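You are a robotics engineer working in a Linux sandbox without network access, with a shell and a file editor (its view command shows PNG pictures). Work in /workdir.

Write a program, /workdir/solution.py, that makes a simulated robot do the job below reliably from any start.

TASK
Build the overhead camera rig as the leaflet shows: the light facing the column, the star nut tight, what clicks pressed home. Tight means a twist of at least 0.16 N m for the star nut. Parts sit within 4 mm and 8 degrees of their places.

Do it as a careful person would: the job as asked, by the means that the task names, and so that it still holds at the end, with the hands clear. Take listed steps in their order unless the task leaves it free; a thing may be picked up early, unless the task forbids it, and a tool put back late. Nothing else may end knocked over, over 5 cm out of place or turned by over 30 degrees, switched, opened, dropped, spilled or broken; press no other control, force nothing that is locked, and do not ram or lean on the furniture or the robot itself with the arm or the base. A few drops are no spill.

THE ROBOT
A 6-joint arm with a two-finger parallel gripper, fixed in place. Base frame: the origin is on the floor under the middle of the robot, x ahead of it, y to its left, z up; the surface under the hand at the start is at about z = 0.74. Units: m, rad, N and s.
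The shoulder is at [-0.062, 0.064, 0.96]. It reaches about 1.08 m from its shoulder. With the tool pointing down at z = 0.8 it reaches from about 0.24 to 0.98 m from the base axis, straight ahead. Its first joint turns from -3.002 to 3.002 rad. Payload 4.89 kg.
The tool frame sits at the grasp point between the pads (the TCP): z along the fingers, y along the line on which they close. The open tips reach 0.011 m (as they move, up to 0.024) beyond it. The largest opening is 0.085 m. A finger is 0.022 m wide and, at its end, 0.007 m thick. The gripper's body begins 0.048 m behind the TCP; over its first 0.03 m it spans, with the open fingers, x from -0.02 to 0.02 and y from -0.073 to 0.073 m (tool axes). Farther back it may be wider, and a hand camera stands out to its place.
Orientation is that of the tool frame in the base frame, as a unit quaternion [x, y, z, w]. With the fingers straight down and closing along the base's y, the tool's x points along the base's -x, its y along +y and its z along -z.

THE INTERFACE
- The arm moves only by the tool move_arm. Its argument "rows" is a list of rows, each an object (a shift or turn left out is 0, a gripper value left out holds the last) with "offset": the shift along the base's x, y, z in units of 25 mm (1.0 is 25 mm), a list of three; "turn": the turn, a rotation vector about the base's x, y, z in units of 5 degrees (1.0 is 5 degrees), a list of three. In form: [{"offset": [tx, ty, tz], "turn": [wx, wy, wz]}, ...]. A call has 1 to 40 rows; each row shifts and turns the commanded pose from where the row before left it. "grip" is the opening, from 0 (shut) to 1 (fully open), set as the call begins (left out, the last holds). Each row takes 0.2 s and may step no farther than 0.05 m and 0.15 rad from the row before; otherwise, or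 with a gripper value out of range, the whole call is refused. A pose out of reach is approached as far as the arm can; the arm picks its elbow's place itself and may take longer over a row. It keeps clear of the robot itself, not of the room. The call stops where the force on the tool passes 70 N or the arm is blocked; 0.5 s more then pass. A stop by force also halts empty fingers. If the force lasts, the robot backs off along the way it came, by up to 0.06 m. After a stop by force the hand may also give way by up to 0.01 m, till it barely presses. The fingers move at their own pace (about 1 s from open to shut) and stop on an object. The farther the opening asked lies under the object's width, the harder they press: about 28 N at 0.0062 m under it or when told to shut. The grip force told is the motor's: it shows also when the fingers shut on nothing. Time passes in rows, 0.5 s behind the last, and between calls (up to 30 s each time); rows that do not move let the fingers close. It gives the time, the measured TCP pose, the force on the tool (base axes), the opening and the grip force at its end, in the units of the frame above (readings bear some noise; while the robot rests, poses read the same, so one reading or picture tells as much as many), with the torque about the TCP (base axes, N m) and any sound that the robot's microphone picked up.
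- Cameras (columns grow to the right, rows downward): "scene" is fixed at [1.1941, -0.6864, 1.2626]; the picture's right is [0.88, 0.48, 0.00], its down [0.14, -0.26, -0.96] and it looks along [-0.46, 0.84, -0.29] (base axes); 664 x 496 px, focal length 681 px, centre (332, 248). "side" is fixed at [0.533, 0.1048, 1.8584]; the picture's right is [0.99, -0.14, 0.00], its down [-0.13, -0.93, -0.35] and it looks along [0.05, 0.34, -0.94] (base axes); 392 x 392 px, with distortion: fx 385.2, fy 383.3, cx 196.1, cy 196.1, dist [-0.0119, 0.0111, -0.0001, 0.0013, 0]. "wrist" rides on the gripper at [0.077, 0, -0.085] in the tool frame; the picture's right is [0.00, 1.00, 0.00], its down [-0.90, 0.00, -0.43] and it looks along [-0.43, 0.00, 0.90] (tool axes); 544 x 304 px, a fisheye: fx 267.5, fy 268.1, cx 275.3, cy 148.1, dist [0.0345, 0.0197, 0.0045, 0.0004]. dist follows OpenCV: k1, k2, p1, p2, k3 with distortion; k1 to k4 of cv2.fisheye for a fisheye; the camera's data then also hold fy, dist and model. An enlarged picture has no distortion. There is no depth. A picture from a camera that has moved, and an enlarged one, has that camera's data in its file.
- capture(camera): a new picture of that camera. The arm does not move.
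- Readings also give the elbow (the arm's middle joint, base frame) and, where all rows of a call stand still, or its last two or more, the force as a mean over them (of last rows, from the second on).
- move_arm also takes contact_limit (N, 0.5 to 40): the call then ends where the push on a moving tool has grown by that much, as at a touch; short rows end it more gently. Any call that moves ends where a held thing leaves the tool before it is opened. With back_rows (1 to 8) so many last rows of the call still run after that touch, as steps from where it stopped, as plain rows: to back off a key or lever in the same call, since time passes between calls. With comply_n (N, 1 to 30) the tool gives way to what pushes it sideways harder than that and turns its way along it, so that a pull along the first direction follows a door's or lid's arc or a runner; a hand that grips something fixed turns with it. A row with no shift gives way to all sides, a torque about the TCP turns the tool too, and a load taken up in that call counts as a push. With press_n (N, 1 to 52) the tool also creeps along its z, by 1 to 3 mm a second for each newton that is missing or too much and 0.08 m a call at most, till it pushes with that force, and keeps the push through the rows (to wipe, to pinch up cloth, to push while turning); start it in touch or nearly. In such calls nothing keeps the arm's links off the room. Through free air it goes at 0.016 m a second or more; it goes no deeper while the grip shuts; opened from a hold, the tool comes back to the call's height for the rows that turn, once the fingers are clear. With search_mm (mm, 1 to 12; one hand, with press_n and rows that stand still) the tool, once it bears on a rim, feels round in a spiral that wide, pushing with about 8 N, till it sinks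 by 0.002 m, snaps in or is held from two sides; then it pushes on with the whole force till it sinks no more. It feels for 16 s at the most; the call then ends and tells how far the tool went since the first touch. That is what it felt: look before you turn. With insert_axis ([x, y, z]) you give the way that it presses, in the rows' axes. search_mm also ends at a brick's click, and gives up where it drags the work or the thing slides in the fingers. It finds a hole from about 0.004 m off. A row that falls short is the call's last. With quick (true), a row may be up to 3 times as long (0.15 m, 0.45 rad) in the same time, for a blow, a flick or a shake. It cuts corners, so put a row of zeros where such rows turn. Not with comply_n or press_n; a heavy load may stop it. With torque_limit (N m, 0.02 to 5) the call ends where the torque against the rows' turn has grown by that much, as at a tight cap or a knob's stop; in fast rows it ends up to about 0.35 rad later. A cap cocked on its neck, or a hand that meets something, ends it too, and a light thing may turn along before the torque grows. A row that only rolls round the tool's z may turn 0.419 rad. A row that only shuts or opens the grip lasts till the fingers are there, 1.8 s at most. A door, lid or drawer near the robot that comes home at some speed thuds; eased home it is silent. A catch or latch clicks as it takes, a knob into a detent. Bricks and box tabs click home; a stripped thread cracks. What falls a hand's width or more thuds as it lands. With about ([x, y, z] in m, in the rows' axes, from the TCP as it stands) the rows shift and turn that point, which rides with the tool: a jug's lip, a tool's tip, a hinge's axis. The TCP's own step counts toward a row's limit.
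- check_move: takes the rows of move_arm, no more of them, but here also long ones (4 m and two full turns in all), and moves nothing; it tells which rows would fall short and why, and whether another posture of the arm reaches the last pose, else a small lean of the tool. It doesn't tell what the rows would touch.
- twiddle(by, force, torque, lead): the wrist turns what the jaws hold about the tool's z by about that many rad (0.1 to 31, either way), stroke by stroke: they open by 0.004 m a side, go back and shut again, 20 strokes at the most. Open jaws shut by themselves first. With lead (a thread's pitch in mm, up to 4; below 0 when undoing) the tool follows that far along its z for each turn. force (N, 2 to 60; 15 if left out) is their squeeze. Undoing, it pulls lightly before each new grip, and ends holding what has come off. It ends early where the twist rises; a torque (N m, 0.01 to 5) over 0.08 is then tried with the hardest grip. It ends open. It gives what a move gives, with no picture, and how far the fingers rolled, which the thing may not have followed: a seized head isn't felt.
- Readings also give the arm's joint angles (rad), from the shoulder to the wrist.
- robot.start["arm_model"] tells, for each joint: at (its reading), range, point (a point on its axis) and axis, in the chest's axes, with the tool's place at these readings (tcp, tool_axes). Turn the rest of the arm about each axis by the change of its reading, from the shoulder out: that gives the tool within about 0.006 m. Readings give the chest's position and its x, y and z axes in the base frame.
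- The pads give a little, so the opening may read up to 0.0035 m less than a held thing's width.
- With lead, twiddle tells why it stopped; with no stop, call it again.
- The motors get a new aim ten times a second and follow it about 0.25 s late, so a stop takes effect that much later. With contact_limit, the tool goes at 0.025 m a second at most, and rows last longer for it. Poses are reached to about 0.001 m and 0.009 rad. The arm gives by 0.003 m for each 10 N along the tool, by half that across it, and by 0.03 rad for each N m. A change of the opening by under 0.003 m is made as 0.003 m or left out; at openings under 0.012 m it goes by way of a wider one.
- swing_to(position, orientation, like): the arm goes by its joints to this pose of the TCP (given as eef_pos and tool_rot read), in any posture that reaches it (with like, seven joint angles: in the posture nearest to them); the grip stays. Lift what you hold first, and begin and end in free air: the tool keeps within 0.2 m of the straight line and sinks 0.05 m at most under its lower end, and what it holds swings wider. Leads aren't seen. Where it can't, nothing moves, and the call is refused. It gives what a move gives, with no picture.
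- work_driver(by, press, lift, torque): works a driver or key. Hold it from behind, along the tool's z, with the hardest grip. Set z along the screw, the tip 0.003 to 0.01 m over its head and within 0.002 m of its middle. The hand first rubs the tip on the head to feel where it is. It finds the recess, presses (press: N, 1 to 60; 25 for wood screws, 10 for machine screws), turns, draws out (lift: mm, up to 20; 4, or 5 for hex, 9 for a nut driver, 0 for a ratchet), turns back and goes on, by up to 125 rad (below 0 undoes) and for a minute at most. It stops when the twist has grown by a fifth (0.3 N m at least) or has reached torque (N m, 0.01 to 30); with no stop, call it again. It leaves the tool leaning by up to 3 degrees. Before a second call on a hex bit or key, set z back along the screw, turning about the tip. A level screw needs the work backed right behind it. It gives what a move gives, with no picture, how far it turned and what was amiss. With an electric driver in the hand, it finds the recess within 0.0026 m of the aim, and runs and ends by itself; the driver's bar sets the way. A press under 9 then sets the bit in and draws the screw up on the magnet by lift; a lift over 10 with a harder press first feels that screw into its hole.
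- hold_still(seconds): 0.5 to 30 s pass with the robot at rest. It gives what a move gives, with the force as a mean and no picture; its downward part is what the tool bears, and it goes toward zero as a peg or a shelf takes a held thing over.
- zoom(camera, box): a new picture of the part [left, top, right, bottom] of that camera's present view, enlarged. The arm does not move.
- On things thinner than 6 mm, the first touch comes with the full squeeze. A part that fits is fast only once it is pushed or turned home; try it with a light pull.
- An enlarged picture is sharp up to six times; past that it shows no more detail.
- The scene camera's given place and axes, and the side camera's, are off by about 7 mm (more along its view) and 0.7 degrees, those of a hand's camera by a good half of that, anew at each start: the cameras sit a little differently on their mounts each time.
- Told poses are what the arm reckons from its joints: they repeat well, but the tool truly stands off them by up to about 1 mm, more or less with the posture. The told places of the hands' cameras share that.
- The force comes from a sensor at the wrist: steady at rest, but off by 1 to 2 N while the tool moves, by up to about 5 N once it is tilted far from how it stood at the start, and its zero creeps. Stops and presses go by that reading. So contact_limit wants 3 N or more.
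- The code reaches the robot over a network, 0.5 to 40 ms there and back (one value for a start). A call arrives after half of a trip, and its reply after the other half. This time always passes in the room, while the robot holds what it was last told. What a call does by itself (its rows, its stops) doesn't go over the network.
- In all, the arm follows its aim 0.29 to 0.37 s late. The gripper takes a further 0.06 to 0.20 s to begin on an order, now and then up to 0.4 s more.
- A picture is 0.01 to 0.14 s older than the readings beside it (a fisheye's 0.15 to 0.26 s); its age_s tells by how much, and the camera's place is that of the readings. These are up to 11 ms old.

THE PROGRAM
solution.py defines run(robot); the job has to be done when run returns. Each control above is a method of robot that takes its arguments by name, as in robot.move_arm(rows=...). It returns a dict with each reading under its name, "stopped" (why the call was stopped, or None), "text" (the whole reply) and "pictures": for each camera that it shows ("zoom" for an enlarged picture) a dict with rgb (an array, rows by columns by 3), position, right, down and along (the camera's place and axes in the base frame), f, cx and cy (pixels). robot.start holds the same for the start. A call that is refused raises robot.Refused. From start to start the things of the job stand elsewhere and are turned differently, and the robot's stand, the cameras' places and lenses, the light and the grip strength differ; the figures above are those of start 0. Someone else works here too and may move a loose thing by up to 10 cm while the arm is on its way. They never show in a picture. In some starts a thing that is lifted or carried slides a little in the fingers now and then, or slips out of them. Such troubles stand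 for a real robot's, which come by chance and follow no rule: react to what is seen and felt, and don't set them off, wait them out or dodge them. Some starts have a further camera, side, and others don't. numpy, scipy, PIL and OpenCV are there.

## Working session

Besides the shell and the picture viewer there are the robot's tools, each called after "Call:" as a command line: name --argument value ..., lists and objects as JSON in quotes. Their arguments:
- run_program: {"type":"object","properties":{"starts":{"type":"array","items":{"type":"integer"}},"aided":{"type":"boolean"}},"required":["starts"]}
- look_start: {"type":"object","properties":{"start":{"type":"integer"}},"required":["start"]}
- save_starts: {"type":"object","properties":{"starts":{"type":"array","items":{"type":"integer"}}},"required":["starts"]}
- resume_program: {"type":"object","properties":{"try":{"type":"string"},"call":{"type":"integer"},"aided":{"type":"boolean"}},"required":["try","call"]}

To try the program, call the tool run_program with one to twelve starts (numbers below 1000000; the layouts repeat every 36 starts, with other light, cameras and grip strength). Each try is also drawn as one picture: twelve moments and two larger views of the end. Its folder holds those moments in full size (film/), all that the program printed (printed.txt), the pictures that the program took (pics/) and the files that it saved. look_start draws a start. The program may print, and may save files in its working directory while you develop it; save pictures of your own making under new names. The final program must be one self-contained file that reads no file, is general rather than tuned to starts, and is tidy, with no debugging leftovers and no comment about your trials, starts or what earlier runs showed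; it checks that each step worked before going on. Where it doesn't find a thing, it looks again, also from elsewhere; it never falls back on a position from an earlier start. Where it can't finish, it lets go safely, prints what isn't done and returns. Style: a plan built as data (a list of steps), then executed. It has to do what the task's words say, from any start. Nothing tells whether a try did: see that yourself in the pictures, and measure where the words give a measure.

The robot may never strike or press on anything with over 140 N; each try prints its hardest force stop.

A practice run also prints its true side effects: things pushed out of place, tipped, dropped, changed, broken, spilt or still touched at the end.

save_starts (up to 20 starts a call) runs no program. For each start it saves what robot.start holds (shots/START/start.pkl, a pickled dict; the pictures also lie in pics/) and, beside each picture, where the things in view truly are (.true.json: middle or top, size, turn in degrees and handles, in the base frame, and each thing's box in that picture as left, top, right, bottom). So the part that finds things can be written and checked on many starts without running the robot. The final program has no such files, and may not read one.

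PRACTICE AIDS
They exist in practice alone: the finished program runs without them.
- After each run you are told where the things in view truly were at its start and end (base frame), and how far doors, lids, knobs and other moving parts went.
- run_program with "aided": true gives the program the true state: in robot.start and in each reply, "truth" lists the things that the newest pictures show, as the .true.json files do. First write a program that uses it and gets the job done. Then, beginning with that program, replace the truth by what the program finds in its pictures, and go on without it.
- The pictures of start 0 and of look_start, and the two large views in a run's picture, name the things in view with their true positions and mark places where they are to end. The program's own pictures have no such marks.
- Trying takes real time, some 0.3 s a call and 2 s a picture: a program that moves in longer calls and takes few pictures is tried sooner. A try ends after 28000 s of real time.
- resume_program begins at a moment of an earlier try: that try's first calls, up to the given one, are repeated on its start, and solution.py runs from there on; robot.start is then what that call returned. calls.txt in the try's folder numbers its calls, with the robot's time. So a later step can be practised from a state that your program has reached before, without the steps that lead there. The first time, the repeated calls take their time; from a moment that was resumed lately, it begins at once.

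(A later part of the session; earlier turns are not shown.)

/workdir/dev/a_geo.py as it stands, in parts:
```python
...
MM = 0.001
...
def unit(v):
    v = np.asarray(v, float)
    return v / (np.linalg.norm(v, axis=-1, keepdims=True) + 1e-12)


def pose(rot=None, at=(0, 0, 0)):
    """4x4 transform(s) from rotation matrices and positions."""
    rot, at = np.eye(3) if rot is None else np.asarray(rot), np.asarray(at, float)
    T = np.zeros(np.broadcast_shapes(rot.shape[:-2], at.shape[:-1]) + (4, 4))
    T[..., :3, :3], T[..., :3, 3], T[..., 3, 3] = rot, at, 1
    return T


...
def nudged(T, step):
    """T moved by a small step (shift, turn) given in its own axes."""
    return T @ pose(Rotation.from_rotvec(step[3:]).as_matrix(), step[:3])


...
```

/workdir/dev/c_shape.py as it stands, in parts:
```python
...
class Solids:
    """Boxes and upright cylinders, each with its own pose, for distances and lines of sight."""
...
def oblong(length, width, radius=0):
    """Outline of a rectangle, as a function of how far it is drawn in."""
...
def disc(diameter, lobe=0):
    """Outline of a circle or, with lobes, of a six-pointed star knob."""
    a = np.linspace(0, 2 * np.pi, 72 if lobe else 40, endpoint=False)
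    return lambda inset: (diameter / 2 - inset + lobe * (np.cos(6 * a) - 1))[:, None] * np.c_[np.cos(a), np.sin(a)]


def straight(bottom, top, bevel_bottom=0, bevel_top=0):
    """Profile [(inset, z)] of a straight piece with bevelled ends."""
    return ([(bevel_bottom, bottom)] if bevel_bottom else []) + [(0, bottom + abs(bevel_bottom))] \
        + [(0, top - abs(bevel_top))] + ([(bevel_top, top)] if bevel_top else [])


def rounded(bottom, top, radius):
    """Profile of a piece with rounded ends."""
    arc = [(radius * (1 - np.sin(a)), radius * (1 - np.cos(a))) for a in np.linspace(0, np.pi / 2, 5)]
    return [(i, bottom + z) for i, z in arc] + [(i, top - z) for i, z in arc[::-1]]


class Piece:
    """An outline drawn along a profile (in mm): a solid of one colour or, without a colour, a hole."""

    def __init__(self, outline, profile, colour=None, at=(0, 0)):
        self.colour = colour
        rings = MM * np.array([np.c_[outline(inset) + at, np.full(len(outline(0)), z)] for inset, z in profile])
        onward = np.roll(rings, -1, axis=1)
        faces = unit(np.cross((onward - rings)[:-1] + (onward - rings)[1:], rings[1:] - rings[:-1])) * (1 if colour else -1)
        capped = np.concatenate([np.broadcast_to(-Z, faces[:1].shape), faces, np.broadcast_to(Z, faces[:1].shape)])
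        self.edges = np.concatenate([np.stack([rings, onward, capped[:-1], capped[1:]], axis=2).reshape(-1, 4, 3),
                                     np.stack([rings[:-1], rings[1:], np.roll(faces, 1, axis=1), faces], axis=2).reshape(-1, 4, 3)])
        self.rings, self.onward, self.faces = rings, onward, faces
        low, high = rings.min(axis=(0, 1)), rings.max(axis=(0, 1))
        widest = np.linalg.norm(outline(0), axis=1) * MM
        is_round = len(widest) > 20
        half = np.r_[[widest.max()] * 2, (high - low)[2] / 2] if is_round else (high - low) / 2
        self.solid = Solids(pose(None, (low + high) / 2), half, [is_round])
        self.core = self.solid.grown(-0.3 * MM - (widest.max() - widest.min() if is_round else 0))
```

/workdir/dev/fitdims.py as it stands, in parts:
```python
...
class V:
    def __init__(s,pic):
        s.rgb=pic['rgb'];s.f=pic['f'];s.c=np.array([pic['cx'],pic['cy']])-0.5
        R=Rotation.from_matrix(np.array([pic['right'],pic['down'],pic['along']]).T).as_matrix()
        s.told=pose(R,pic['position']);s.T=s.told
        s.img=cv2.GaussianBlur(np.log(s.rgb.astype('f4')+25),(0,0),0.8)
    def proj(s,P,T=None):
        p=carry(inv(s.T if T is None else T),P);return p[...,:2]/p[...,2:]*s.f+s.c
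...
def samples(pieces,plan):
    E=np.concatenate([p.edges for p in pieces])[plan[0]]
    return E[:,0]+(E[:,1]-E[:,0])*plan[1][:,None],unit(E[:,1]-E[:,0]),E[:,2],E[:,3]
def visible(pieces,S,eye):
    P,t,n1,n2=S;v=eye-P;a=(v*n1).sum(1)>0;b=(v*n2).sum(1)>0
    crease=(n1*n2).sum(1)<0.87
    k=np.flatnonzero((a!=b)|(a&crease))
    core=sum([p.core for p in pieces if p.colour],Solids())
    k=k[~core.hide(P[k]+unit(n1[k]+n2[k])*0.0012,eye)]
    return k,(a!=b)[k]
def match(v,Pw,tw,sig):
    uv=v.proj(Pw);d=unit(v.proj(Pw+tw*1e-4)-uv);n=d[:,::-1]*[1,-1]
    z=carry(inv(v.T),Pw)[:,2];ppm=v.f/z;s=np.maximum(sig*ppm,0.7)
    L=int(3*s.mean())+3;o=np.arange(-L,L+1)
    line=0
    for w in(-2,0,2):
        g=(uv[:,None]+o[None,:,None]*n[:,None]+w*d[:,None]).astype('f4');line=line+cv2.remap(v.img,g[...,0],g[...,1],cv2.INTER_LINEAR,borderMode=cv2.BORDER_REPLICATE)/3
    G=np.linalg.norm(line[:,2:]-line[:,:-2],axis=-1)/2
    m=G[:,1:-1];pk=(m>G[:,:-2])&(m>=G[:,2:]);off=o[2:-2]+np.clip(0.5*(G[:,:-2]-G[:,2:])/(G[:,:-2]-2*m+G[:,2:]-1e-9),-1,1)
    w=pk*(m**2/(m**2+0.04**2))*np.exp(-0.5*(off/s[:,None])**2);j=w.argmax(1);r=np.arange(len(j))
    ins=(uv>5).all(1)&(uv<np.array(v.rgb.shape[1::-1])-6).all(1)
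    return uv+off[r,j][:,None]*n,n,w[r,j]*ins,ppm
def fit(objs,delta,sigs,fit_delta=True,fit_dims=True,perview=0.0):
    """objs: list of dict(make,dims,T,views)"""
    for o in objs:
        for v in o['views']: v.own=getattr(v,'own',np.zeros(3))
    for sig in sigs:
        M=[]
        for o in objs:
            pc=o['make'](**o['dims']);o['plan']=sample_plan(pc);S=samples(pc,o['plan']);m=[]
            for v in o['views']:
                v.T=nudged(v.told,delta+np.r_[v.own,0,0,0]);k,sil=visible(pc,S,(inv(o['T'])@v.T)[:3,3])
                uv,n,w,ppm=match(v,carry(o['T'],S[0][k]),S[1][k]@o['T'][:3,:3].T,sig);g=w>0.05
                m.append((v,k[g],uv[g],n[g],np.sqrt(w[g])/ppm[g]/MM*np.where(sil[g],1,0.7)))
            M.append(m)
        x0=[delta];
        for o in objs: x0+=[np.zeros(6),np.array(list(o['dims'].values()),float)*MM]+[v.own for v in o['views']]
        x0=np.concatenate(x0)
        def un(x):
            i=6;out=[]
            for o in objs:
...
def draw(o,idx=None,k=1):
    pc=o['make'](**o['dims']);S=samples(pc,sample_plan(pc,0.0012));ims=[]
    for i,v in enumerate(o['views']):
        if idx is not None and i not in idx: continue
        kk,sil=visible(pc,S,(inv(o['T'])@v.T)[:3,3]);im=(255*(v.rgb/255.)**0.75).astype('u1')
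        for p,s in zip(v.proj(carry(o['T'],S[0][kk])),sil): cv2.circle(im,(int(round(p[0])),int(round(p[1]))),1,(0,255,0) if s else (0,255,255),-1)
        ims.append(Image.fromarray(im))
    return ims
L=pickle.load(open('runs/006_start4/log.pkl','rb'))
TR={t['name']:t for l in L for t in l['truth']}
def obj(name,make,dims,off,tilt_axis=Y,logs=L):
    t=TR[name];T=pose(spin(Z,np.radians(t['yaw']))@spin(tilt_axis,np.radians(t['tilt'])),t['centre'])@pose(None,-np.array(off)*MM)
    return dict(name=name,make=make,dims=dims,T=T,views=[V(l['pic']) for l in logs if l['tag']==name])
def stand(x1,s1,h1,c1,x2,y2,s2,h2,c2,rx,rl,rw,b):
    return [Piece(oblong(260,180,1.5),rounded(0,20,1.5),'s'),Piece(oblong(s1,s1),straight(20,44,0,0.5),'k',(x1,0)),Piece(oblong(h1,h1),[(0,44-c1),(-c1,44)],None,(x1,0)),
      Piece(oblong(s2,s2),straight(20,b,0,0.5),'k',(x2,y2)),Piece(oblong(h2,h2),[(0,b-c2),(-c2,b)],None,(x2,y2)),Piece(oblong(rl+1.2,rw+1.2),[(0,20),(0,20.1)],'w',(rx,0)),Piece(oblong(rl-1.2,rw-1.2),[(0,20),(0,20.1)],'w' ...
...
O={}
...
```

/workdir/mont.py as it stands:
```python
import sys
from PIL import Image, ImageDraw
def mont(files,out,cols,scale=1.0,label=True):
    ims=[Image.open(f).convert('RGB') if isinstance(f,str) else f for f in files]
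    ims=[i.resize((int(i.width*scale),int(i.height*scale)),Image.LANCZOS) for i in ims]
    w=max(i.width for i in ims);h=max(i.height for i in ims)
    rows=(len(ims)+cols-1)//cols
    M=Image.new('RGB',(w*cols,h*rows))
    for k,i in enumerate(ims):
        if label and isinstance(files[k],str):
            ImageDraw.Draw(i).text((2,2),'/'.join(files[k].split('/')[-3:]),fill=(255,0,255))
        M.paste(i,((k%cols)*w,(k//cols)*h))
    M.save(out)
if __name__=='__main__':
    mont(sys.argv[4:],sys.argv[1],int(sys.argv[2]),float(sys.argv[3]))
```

View /tmp/m0.png

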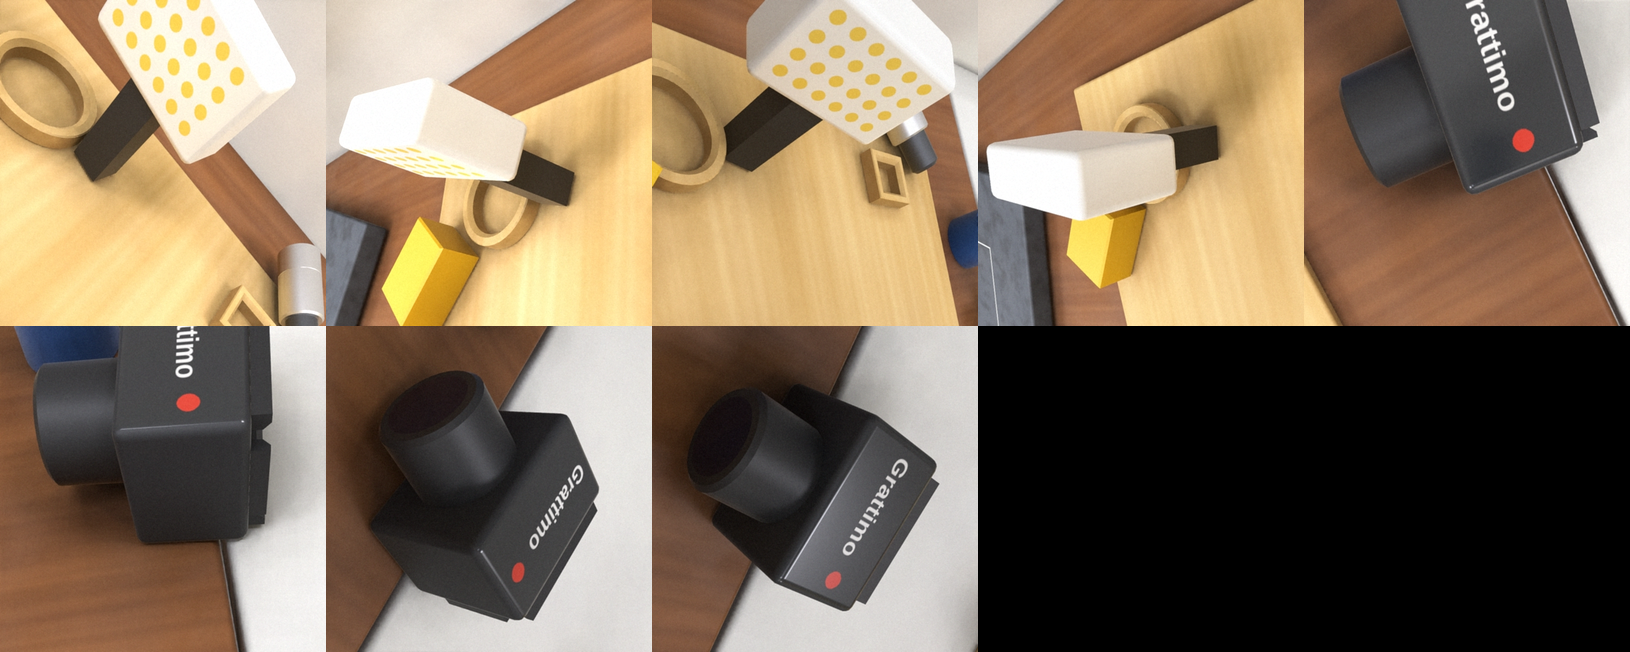

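View /tmp/m1.png

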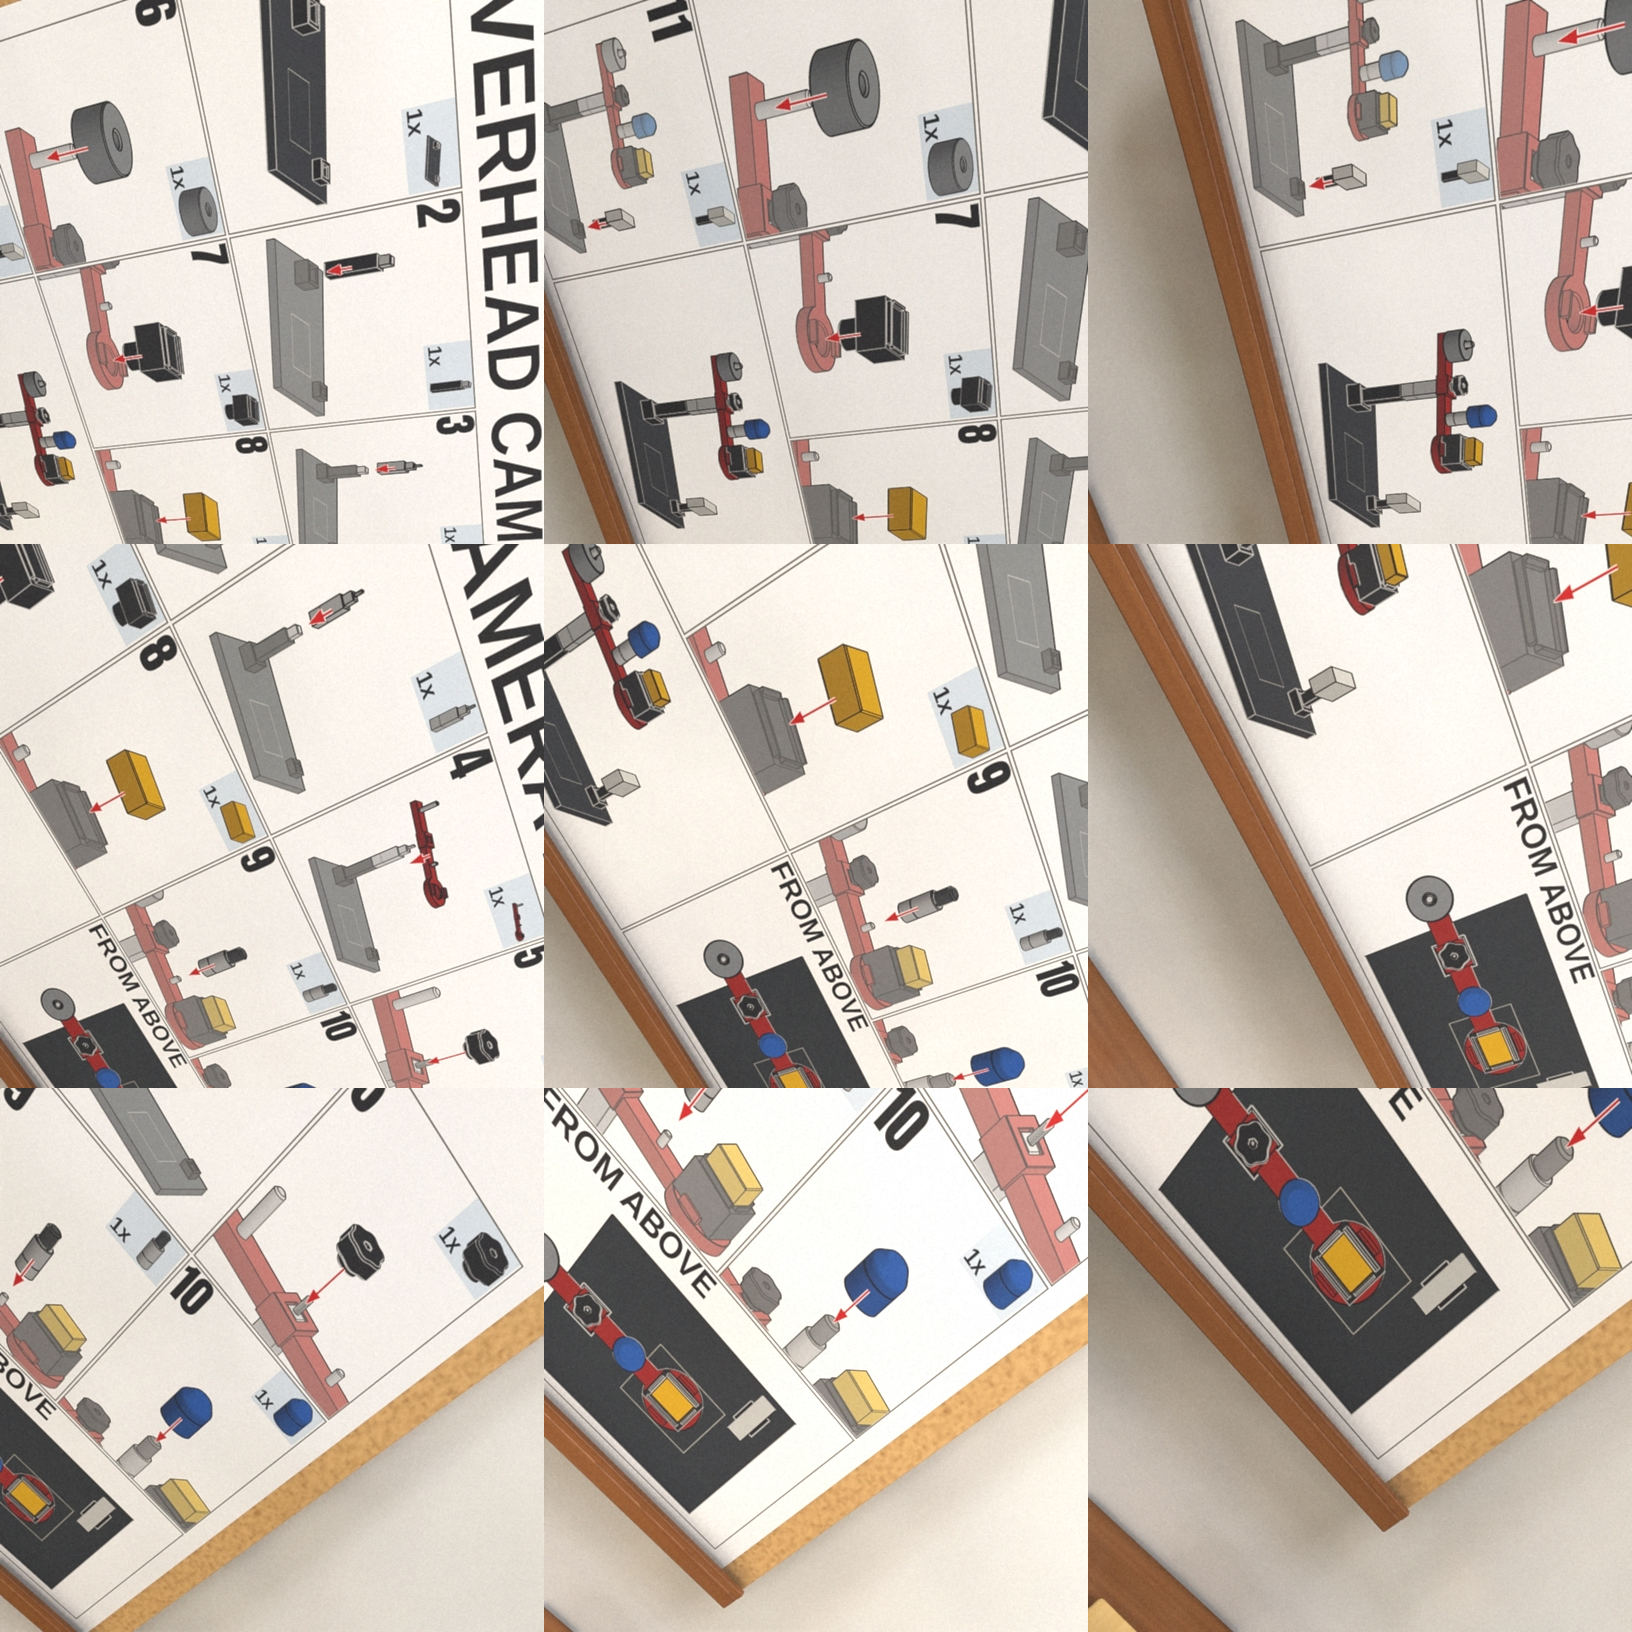

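```bash
cd /workdir; sed -i "s#runs/006_start4/log.pkl#runs/007_start4/log.pkl#" dev/fitdims.py; cat > dev/fd2.py <<'E'
import sys;sys.path[:0]=['.','dev']
from fitdims import *
o=O['stand'];o['dims'].update(rx=25,x1=-95,y2=58)
allv=o['views'];o['views']=allv[:8]
def rect(rx,rl,rw,t): return [Piece(oblong(260,180,1.5),rounded(0,20,1.5),'s'),Piece(oblong(rl+t,rw+t),[(0,20),(0,20.01)],'w',(rx,0)),Piece(oblong(rl-t,rw-t),[(0,20),(0,20.01)],'w',(rx,0))]
r=dict(o,make=rect,dims=dict(rx=25,rl=100,rw=70,t=1.0))
d=fit([r],np.zeros(6),[.008,.008,.006,.005,.004,.003,.002],fit_dims=False)
d=fit([r],d,[.002,.002,.001,.001,.0005,.0003,.0003,.0002])
o['T']=r['T'];o['views']=allv
for v in allv: v.T=nudged(v.told,d)
o['dims'].update({k:r['dims'][k] for k in('rx','rl','rw')})
mont(draw(o,[0,1,4,6,8,9,12,13]),'/tmp/m.png',4,0.8)
pickle.dump((d,r['T']),open('/tmp/d.pkl','wb'))
E
python3 dev/fd2.py
```

```text
rms 0.6094273096699595 delta [-2.37  1.5  -5.05] [0.17 0.09 0.43]
slate stand [634.43 395.41 738.37] [-48.07   0.09   0.13] {'rx': 25.0, 'rl': 100.0, 'rw': 70.0, 't': 1.0} own [0. 0. 0.]
rms 0.18292514744774355 delta [-2.31  1.92 -3.16] [0.29 0.14 0.25]
slate stand [633.87 395.82 737.83] [-47.94  -0.22  -0.22] {'rx': 25.68, 'rl': 97.45, 'rw': 69.59, 't': -0.0} own [0. 0. 0.]
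```

View /tmp/m.png

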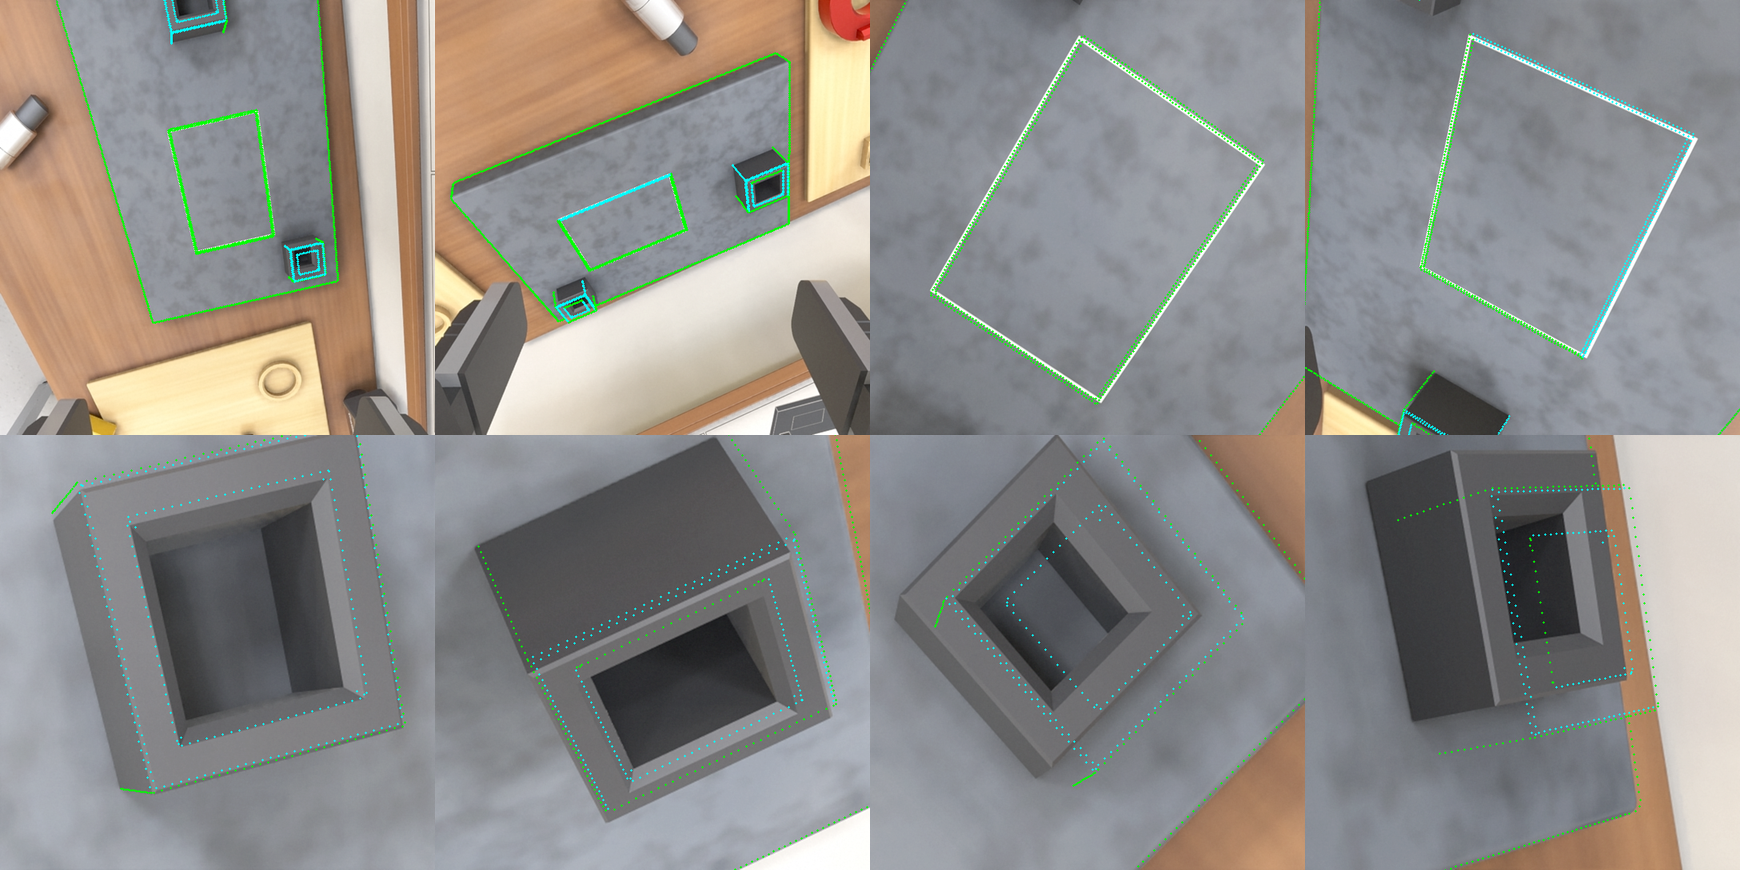

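```bash
cd /workdir; python3 - <<'E'
s=open('dev/c_shape.py').read()
i=s.index('class Piece:')
s=s[:i]+'''def sweep(outline, profile, at):
    """An outline drawn along a profile, both in mm: its rings of corners and the normals of its faces."""
    rings = MM * np.array([np.c_[outline(inset) + at, np.full(len(outline(0)), z)] for inset, z in profile])
    along = np.roll(rings, -1, axis=1) - rings
    return rings, unit(np.cross(along[:-1] + along[1:], rings[1:] - rings[:-1]))


def ring_edges(rings, below, above, lift, bright=0):
    """Edges as rows of: both ends, both faces' normals, a step into free air, the bright side if known."""
    fields = np.broadcast_arrays(rings, np.roll(rings, -1, axis=1), below, above, lift, bright)
    return np.stack(fields, axis=2).reshape(-1, 6, 3)


class Piece:
    """A solid piece of one colour."""

    def __init__(self, colour, outline, profile, at=(0, 0)):
        self.colour = colour
        self.rings, self.faces = rings, faces = sweep(outline, profile, at)
        cap = np.broadcast_to(Z, faces[:1].shape)
        below, above, beside = np.concatenate([-cap, faces]), np.concatenate([faces, cap]), np.roll(faces, 1, axis=1)
        upright = np.stack([rings[:-1], rings[1:], beside, faces, unit(beside + faces) * MM, 0 * faces], axis=2)
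        self.edges = np.concatenate([ring_edges(rings, below, above, unit(below + above) * MM), upright.reshape(-1, 6, 3)])
        low, high = rings.min(axis=(0, 1)), rings.max(axis=(0, 1))
        radii = np.linalg.norm(outline(0), axis=1) * MM
        is_round = len(radii) > 20
        half = np.r_[[radii.max()] * 2, (high - low)[2] / 2] if is_round else (high - low) / 2
        self.solid = Solids(pose(None, (low + high) / 2), half, [is_round])
        self.core = Solids(self.solid.poses, half - 0.2 * MM - is_round * np.ptp(radii) * (X + Y), [is_round])
        cut = max(inset for inset, _ in profile) * MM
        self.core.halves -= 0.45 * cut * np.array([1, 1, 0.3])


class Mouth:
    """The rim of a hole that opens upward (way = 1) or downward (way = -1) at height z."""
    colour = None

    def __init__(self, outline, z, bevel=0, at=(0, 0), way=1):
        profile = [(0, z - way * (bevel + 1)), (0, z - way * bevel)] + ([(-bevel, z)] if bevel else [])
        rings, faces = sweep(outline, profile, at)
        faces = np.concatenate([-way * faces, np.broadcast_to(way * Z, faces[:1].shape)])
        self.edges = ring_edges(rings[1:], faces[:-1], faces[1:], Z * ((z + way) * MM - rings[1:, :, 2:]))


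class Line:
    """A bright line drawn on a level face."""
    colour = None

    def __init__(self, outline, z, width, at=(0, 0)):
        rings, outward = sweep(outline, [(0, z), (0, z + 1)], at)
        rings = sweep(outline, [(-width / 2, z), (width / 2, z)], at)[0]
        self.edges = ring_edges(rings, Z, Z, Z * MM, np.concatenate([-outward, outward]))

'''
open('dev/c_shape.py','w').write(s)
s=open('dev/fitdims.py').read()
s=s.replace("unit(E[:,1]-E[:,0]),E[:,2],E[:,3]","unit(E[:,1]-E[:,0]),E[:,2],E[:,3],E[:,4],E[:,5]")
s=s.replace("P,t,n1,n2=S;","P,t,n1,n2,lift,br=S;").replace("crease=(n1*n2).sum(1)<0.87","crease=((n1*n2).sum(1)<0.87)|br.any(1)").replace("P[k]+unit(n1[k]+n2[k])*0.0012","P[k]+lift[k]*0.5")
s=s.replace("def match(v,Pw,tw,sig):","def match(v,Pw,tw,sig,br):").replace("    m=G[:,1:-1]","    sg=np.sign(((v.proj(Pw+br*1e-4)-uv)*n).sum(1))*br.any(1);G=np.where(sg[:,None]!=0,np.maximum(0,sg[:,None]*(line[:,2:]-line[:,:-2]).sum(-1)/2),G)\n    m=G[:,1:-1]")
s=s.replace("S[1][k]@o['T'][:3,:3].T,sig)","S[1][k]@o['T'][:3,:3].T,sig,S[5][k]@o['T'][:3,:3].T)")
s=s.replace("np.log(s.rgb.astype('f4')+25)","np.log(s.rgb.astype('f4')+80)*1.5")
i=s.index("def stand(")
s=s[:i]+'''def stand(H,x1,s1,h1,c1,t1,x2,y2,s2,h2,c2,rx,rl,rw,t,b):
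    return [Piece('s',oblong(260,180,1.5),rounded(0,H,1.5)),Piece('k',oblong(s1,s1),straight(H,t1,0,0.5),(x1,0)),Mouth(oblong(h1,h1),t1,c1,(x1,0)),
      Piece('k',oblong(s2,s2),straight(H,b,0,0.5),(x2,y2)),Mouth(oblong(h2,h2),b,c2,(x2,y2)),Line(oblong(rl,rw),H,t,(rx,0))]
def boom(hub,hh,hole,bw,bh,x0,p1,d1,h1,p2,d2,h2,rx,rd,rh,rc,ly,ll,lh):
    return [Piece('r',oblong(hub,hub),straight(0,hh)),Mouth(oblong(hole,hole),hh),Piece('r',oblong(-x0-hub/2,bw),straight(0,bh),((x0-hub/2)/2,0)),Piece('r',oblong(rx-30-hub/2,bw),straight(0,bh),((rx-30+hub/2)/2,0)),
     Piece('m',disc(d1),straight(bh,h1,0,1.2),(p1,0)),Piece('m',disc(d2),straight(bh,h2,0,1.2),(p2,0)),Piece('r',disc(rd),straight(0,bh),(rx,0)),Mouth(disc(rh),bh,rc,(rx,0)),
     Piece('r',oblong(ll,4),straight(bh,lh),(rx,ly)),Piece('r',oblong(ll,4),straight(bh,lh),(rx,-ly))]
def black(w,h,p,c): return [Piece('k',oblong(w,w),straight(8,h,0,0.5)),Piece('m',oblong(p,p),straight(h,116,0,c))]
def silver(w,h,p,c,h2,d): return [Piece('m',oblong(w,w),straight(8,h,0,0.5)),Piece('m',oblong(p,p),straight(h,h2,0,c)),Piece('m',disc(d),straight(h2,100,0,1))]
def weight(d,c,h,hc): return [Piece('m',disc(d),straight(0,28,c,c)),Mouth(disc(h),28,hc)]
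def nut(d,lobe,z0,c,hub,hole): return [Piece('k',disc(d,lobe),straight(z0,20,0,c)),Piece('k',disc(hub),straight(0,z0)),Mouth(disc(hole,0.3),20,0.4)]
def mic(d,h,d2,c,hd,hc): return [Piece('m',disc(d),straight(0,h,0.6,0.6)),Piece('k',disc(d2),straight(h,60,0,c)),Mouth(disc(hd),0,hc,way=-1)]
def battery(l,w,h,c): return [Piece('y',oblong(l,w),straight(0,h,0,c))]
def screen(d,h,i,top): return [Piece('b',disc(d),[(0,0),(0,h),(i,top)])]
def light(t,w,z0,s,r): return [Piece('w',oblong(t,w,r),rounded(z0,85,r)),Piece('k',oblong(s,s),straight(0,z0))]
def camera(l,w,z0,z1,r,d,ry,rx,rl,rw,top): return [Piece('k',oblong(l,w,r),rounded(z0,z1,r)),Piece('k',disc(d),straight(0,z0,1.5))]+[Piece('k',oblong(rl,3),straight(z1,top),(0,s*ry)) for s in(1,-1)]+[Piece('k',oblong(3,rw),straight(z1,top),(s*rx,0)) for s in(1,-1)]
O={}
O['stand']=obj('slate stand',stand,dict(H=18,x1=-95,s1=38,h1=23,c1=2.5,t1=44,x2=100,y2=55,s2=29,h2=15,c2=2.5,rx=25,rl=100,rw=70,t=1.2,b=36),[0,0,22])
O['boom']=obj('red boom',boom,dict(hub=30,hh=20,hole=15,bw=22,bh=14,x0=-86,p1=-68,d1=8,h1=54,p2=57,d2=7,h2=28,rx=120,rd=66,rh=32,rc=2,ly=25,ll=24,lh=22),[33.5,0,27])
O['black']=obj('black column',black,dict(w=22,h=100,p=15,c=1.5),[0,0,58])
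O['silver']=obj('silver column',silver,dict(w=22,h=66,p=15,c=1.5,h2=84,d=6),[0,0,50])
O['weight']=obj('counterweight',weight,dict(d=46,c=1,h=10,hc=2),[0,0,14])
O['nut']=obj('star nut',nut,dict(d=33,lobe=1.2,z0=7,c=1.2,hub=18,hole=6),[0,0,10])
O['mic']=obj('microphone',mic,dict(d=22,h=42,d2=15,c=2,hd=8,hc=2),[0,0,30],-Y)
O['battery']=obj('battery pack',battery,dict(l=42,w=30,h=22,c=1),[0,0,11])
O['screen']=obj('foam windscreen',screen,dict(d=36,h=31,i=8,top=41),[0,0,20.5])
O['light']=obj('video light',light,dict(t=20,w=56,z0=45,s=14,r=2.5),[0,0,42.5],-Y)
O['camera']=obj('small camera',camera,dict(l=54,w=44,z0=22,z1=58,r=3,d=30,ry=17,rx=23,rl=46,rw=28,top=62),[0,0,31.5])
'''
open('dev/fitdims.py','w').write(s)
E
cat > dev/fd2.py <<'E'
import sys;sys.path[:0]=['.','dev']
from fitdims import *
o=O['stand']
allv=o['views']
def rect(rl,rw,t): return [Line(oblong(rl,rw),18,t,(25,0))]
r=dict(o,make=rect,dims=dict(rl=100,rw=70,t=1.2),views=allv[:8])
d=fit([r],np.zeros(6),[.008,.008,.006,.005,.004,.003,.002],fit_dims=False)
d=fit([r],d,[.002,.002,.001,.001,.0005,.0005,.0003,.0003])
o['T']=r['T'];o['dims'].update(r['dims'])
d=fit([o],d,[.002,.002,.001,.001,.0005,.0005,.0003,.0003,.0002],fit_delta=False,perview=0.05)
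d=fit([o],d,[.0003,.0003,.0002],fit_delta=True,perview=0.05)
ims=draw(o,[0,6,9,13])
for k in list(O)[1:]:
    fit([O[k]],d,[.003,.003,.002,.002,.0015],False,False)
    fit([O[k]],d,[.0015,.001,.001,.0007,.0005,.0005,.0003,.0003,.0002],False,True,perview=0.05)
    ims+=draw(O[k],[1,5,9] if k=='boom' else [1])
mont(ims,'/tmp/m.png',4,0.8)
E
python3 dev/fd2.py | grep -v ^rms.*XX
```

```text
rms 0.679330159526031 delta [-2.01 -0.52 -7.44] [-0.3   0.02  0.44]
slate stand [634.99 395.57 740.48] [-47.98   0.43   2.97] {'rl': 100.0, 'rw': 70.0, 't': 1.2} own [0. 0. 0.]
rms 0.13135826726497077 delta [-2.02  1.39 -1.84] [0.24 0.08 0.23]
slate stand [634.3  395.19 739.69] [-47.89  -0.04   0.  ] {'rl': 95.18, 'rw': 71.13, 't': 1.66} own [0. 0. 0.]
rms 0.16624728411796505 delta [-2.02  1.39 -1.84] [0.24 0.08 0.23]
slate stand [634.16 395.56 740.38] [-47.88  -0.    -0.14] {'H': 16.68, 'x1': -94.74, 's1': 36.75, 'h1': 22.73, 'c1': 1.96, 't1': 42.75, 'x2': 99.69, 'y2': 54.83, 's2': 28.29, 'h2': 14.76, 'c2': 2.01, 'rx': 25.35, 'rl': 95.34, 'rw': 71.35, 't': 1.74, 'b': 33.1} own [0.07 0.07 0.06]
rms 0.15640700926999965 delta [-1.78  1.69 -3.01] [0.25 0.06 0.22]
slate stand [634.15 395.4  740.5 ] [-47.86   0.05  -0.12] {'H': 17.17, 'x1': -95.08, 's1': 36.87, 'h1': 22.73, 'c1': 1.97, 't1': 43.09, 'x2': 99.66, 'y2': 55.02, 's2': 28.48, 'h2': 14.76, 'c2': 2.02, 'rx': 25.18, 'rl': 95.54, 'rw': 71.5, 't': 1.84, 'b': 33.39} own [0.04 0.12 0.04]
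rms 0.488048613650846 delta [-1.78  1.69 -3.01] [0.25 0.06 0.22]
red boom [334.88 542.35 747.8 ] [-46.13   0.02   0.24] {'hub': 30.0, 'hh': 20.0, 'hole': 15.0, 'bw': 22.0, 'bh': 14.0, 'x0': -86.0, 'p1': -68.0, 'd1': 8.0, 'h1': 54.0, 'p2': 57.0, 'd2': 7.0, 'h2': 28.0, 'rx': 120.0, 'rd': 66.0, 'rh': 32.0, 'rc': 2.0, 'ly': 25.0, 'll': 24.0, 'lh': 22.0} own [0. 0. 0.]
rms 0.11876964714956975 delta [-1.78  1.69 -3.01] [0.25 0.06 0.22]
red boom [334.98 542.52 748.1 ] [-46.08  -0.07   0.15] {'hub': 31.97, 'hh': 19.3, 'hole': 15.82, 'bw': 23.73, 'bh': 13.15, 'x0': -85.82, 'p1': -66.05, 'd1': 10.0, 'h1': 53.68, 'p2': 56.85, 'd2': 8.13, 'h2': 26.89, 'rx': 119.98, 'rd': 68.12, 'rh': 32.31, 'rc': 2.62, 'ly': 24.87, 'll': 24.2, 'lh': 19.63} own [0.08 0.05 0.02]
rms 0.4356811163829234 delta [-1.78  1.69 -3.01] [0.25 0.06 0.22]
black column [439.23 664.69 744.58] [-46.27  -0.03  -0.17] {'w': 22.0, 'h': 100.0, 'p': 15.0, 'c': 1.5} own [0. 0. 0.]
rms 0.08808218152624013 delta [-1.78  1.69 -3.01] [0.25 0.06 0.22]
black column [439.33 664.91 744.93] [-46.11  -0.01  -0.02] {'w': 22.02, 'h': 97.77, 'p': 15.09, 'c': -0.02} own [0.04 0.02 0.01]
rms 0.41380644200075345 delta [-1.78  1.69 -3.01] [0.25 0.06 0.22]
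silver column [507.93 590.86 746.57] [-46.64  -0.77  -1.4 ] {'w': 22.0, 'h': 66.0, 'p': 15.0, 'c': 1.5, 'h2': 84.0, 'd': 6.0} own [0. 0. 0.]
rms 0.0739404502518572 delta [-1.78  1.69 -3.01] [0.25 0.06 0.22]
silver column [508.46 592.55 744.73] [-45.83  -0.07   0.01] {'w': 22.14, 'h': 68.03, 'p': 15.1, 'c': -0.18, 'h2': 86.16, 'd': 5.57} own [0.01 0.02 0.  ]
rms 0.4805024995023337 delta [-1.78  1.69 -3.01] [0.25 0.06 0.22]
counterweight [362.68 674.45 747.65] [143.96   0.29  -2.08] {'d': 46.0, 'c': 1.0, 'h': 10.0, 'hc': 2.0} own [0. 0. 0.]
rms 0.09914283493446012 delta [-1.78  1.69 -3.01] [0.25 0.06 0.22]
counterweight [362.45 674.12 747.58] [142.95  -0.11   0.01] {'d': 48.2, 'c': 0.93, 'h': 10.07, 'hc': 2.14} own [0.02 0.02 0.01]
rms 0.38919879291665826 delta [-1.78  1.69 -3.01] [0.25 0.06 0.22]
star nut [426.02 563.75 747.85] [-176.43    1.34   -1.5 ] {'d': 33.0, 'lobe': 1.2, 'z0': 7.0, 'c': 1.2, 'hub': 18.0, 'hole': 6.0} own [0. 0. 0.]
rms 0.09625613274936022 delta [-1.78  1.69 -3.01] [0.25 0.06 0.22]
star nut [425.97 563.49 747.84] [-177.     -0.02   -0.11] {'d': 34.13, 'lobe': 1.14, 'z0': 7.43, 'c': 1.47, 'hub': 17.87, 'hole': 6.67} own [0.01 0.02 0.  ]
rms 0.6106952959465417 delta [-1.78  1.69 -3.01] [0.25 0.06 0.22]
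microphone [501.14 354.75 747.55] [ 97.31 -83.77 -26.23] {'d': 22.0, 'h': 42.0, 'd2': 15.0, 'c': 2.0, 'hd': 8.0, 'hc': 2.0} own [0. 0. 0.]
rms 0.09236270949765849 delta [-1.78  1.69 -3.01] [0.25 0.06 0.22]
microphone [501.4  355.04 747.83] [ 95.15 -84.61 -24.9 ] {'d': 21.9, 'h': 43.44, 'd2': 15.27, 'c': 2.4, 'hd': 8.0, 'hc': 2.0} own [0. 0. 0.]
rms 0.23008239738568131 delta [-1.78  1.69 -3.01] [0.25 0.06 0.22]
battery pack [656.48  94.16 745.4 ] [-172.7    10.68   -7.73] {'l': 42.0, 'w': 30.0, 'h': 22.0, 'c': 1.0} own [0. 0. 0.]
rms 0.0641706484498246 delta [-1.78  1.69 -3.01] [0.25 0.06 0.22]
battery pack [656.22  94.04 745.91] [-172.61   10.17   -7.58] {'l': 42.31, 'w': 30.23, 'h': 21.15, 'c': 1.01} own [0.01 0.01 0.  ]
rms 0.23870713099341437 delta [-1.78  1.69 -3.01] [0.25 0.06 0.22]
foam windscreen [796.79  49.19 747.24] [19.35 -0.38  0.07] {'d': 36.0, 'h': 31.0, 'i': 8.0, 'top': 41.0} own [0. 0. 0.]
rms 0.07632708128454657 delta [-1.78  1.69 -3.01] [0.25 0.06 0.22]
foam windscreen [796.66  49.07 747.8 ] [19.09  0.01 -0.08] {'d': 36.0, 'h': 30.21, 'i': 7.33, 'top': 39.42} own [0.01 0.01 0.  ]
rms 0.29225017305118245 delta [-1.78  1.69 -3.01] [0.25 0.06 0.22]
video light [808.89 164.31 757.1 ] [167.53 -89.42 -44.26] {'t': 20.0, 'w': 56.0, 'z0': 45.0, 's': 14.0, 'r': 2.5} own [0. 0. 0.]
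rms 0.10791894108443618 delta [-1.78  1.69 -3.01] [0.25 0.06 0.22]
video light [808.82 164.14 757.56] [-146.8   -89.67  -89.82] {'t': 20.69, 'w': 56.23, 'z0': 44.75, 's': 14.06, 'r': 3.42} own [0.02 0.02 0.01]
rms 0.5850711402357451 delta [-1.78  1.69 -3.01] [0.25 0.06 0.22]
small camera [904.09 256.39 739.55] [138.62  -0.88  -0.18] {'l': 54.0, 'w': 44.0, 'z0': 22.0, 'z1': 58.0, 'r': 3.0, 'd': 30.0, 'ry': 17.0, 'rx': 23.0, 'rl': 46.0, 'rw': 28.0, 'top': 62.0} own [0. 0. 0.]
rms 0.09953366000429806 delta [-1.78  1.69 -3.01] [0.25 0.06 0.22]
small camera [904.18 256.12 738.32] [138.75  -0.49  -0.45] {'l': 54.05, 'w': 43.67, 'z0': 25.36, 'z1': 59.14, 'r': 2.66, 'd': 31.74, 'ry': 17.62, 'rx': 22.76, 'rl': 44.63, 'rw': 24.01, 'top': 62.98} own [0.02 0.01 0.  ]
```

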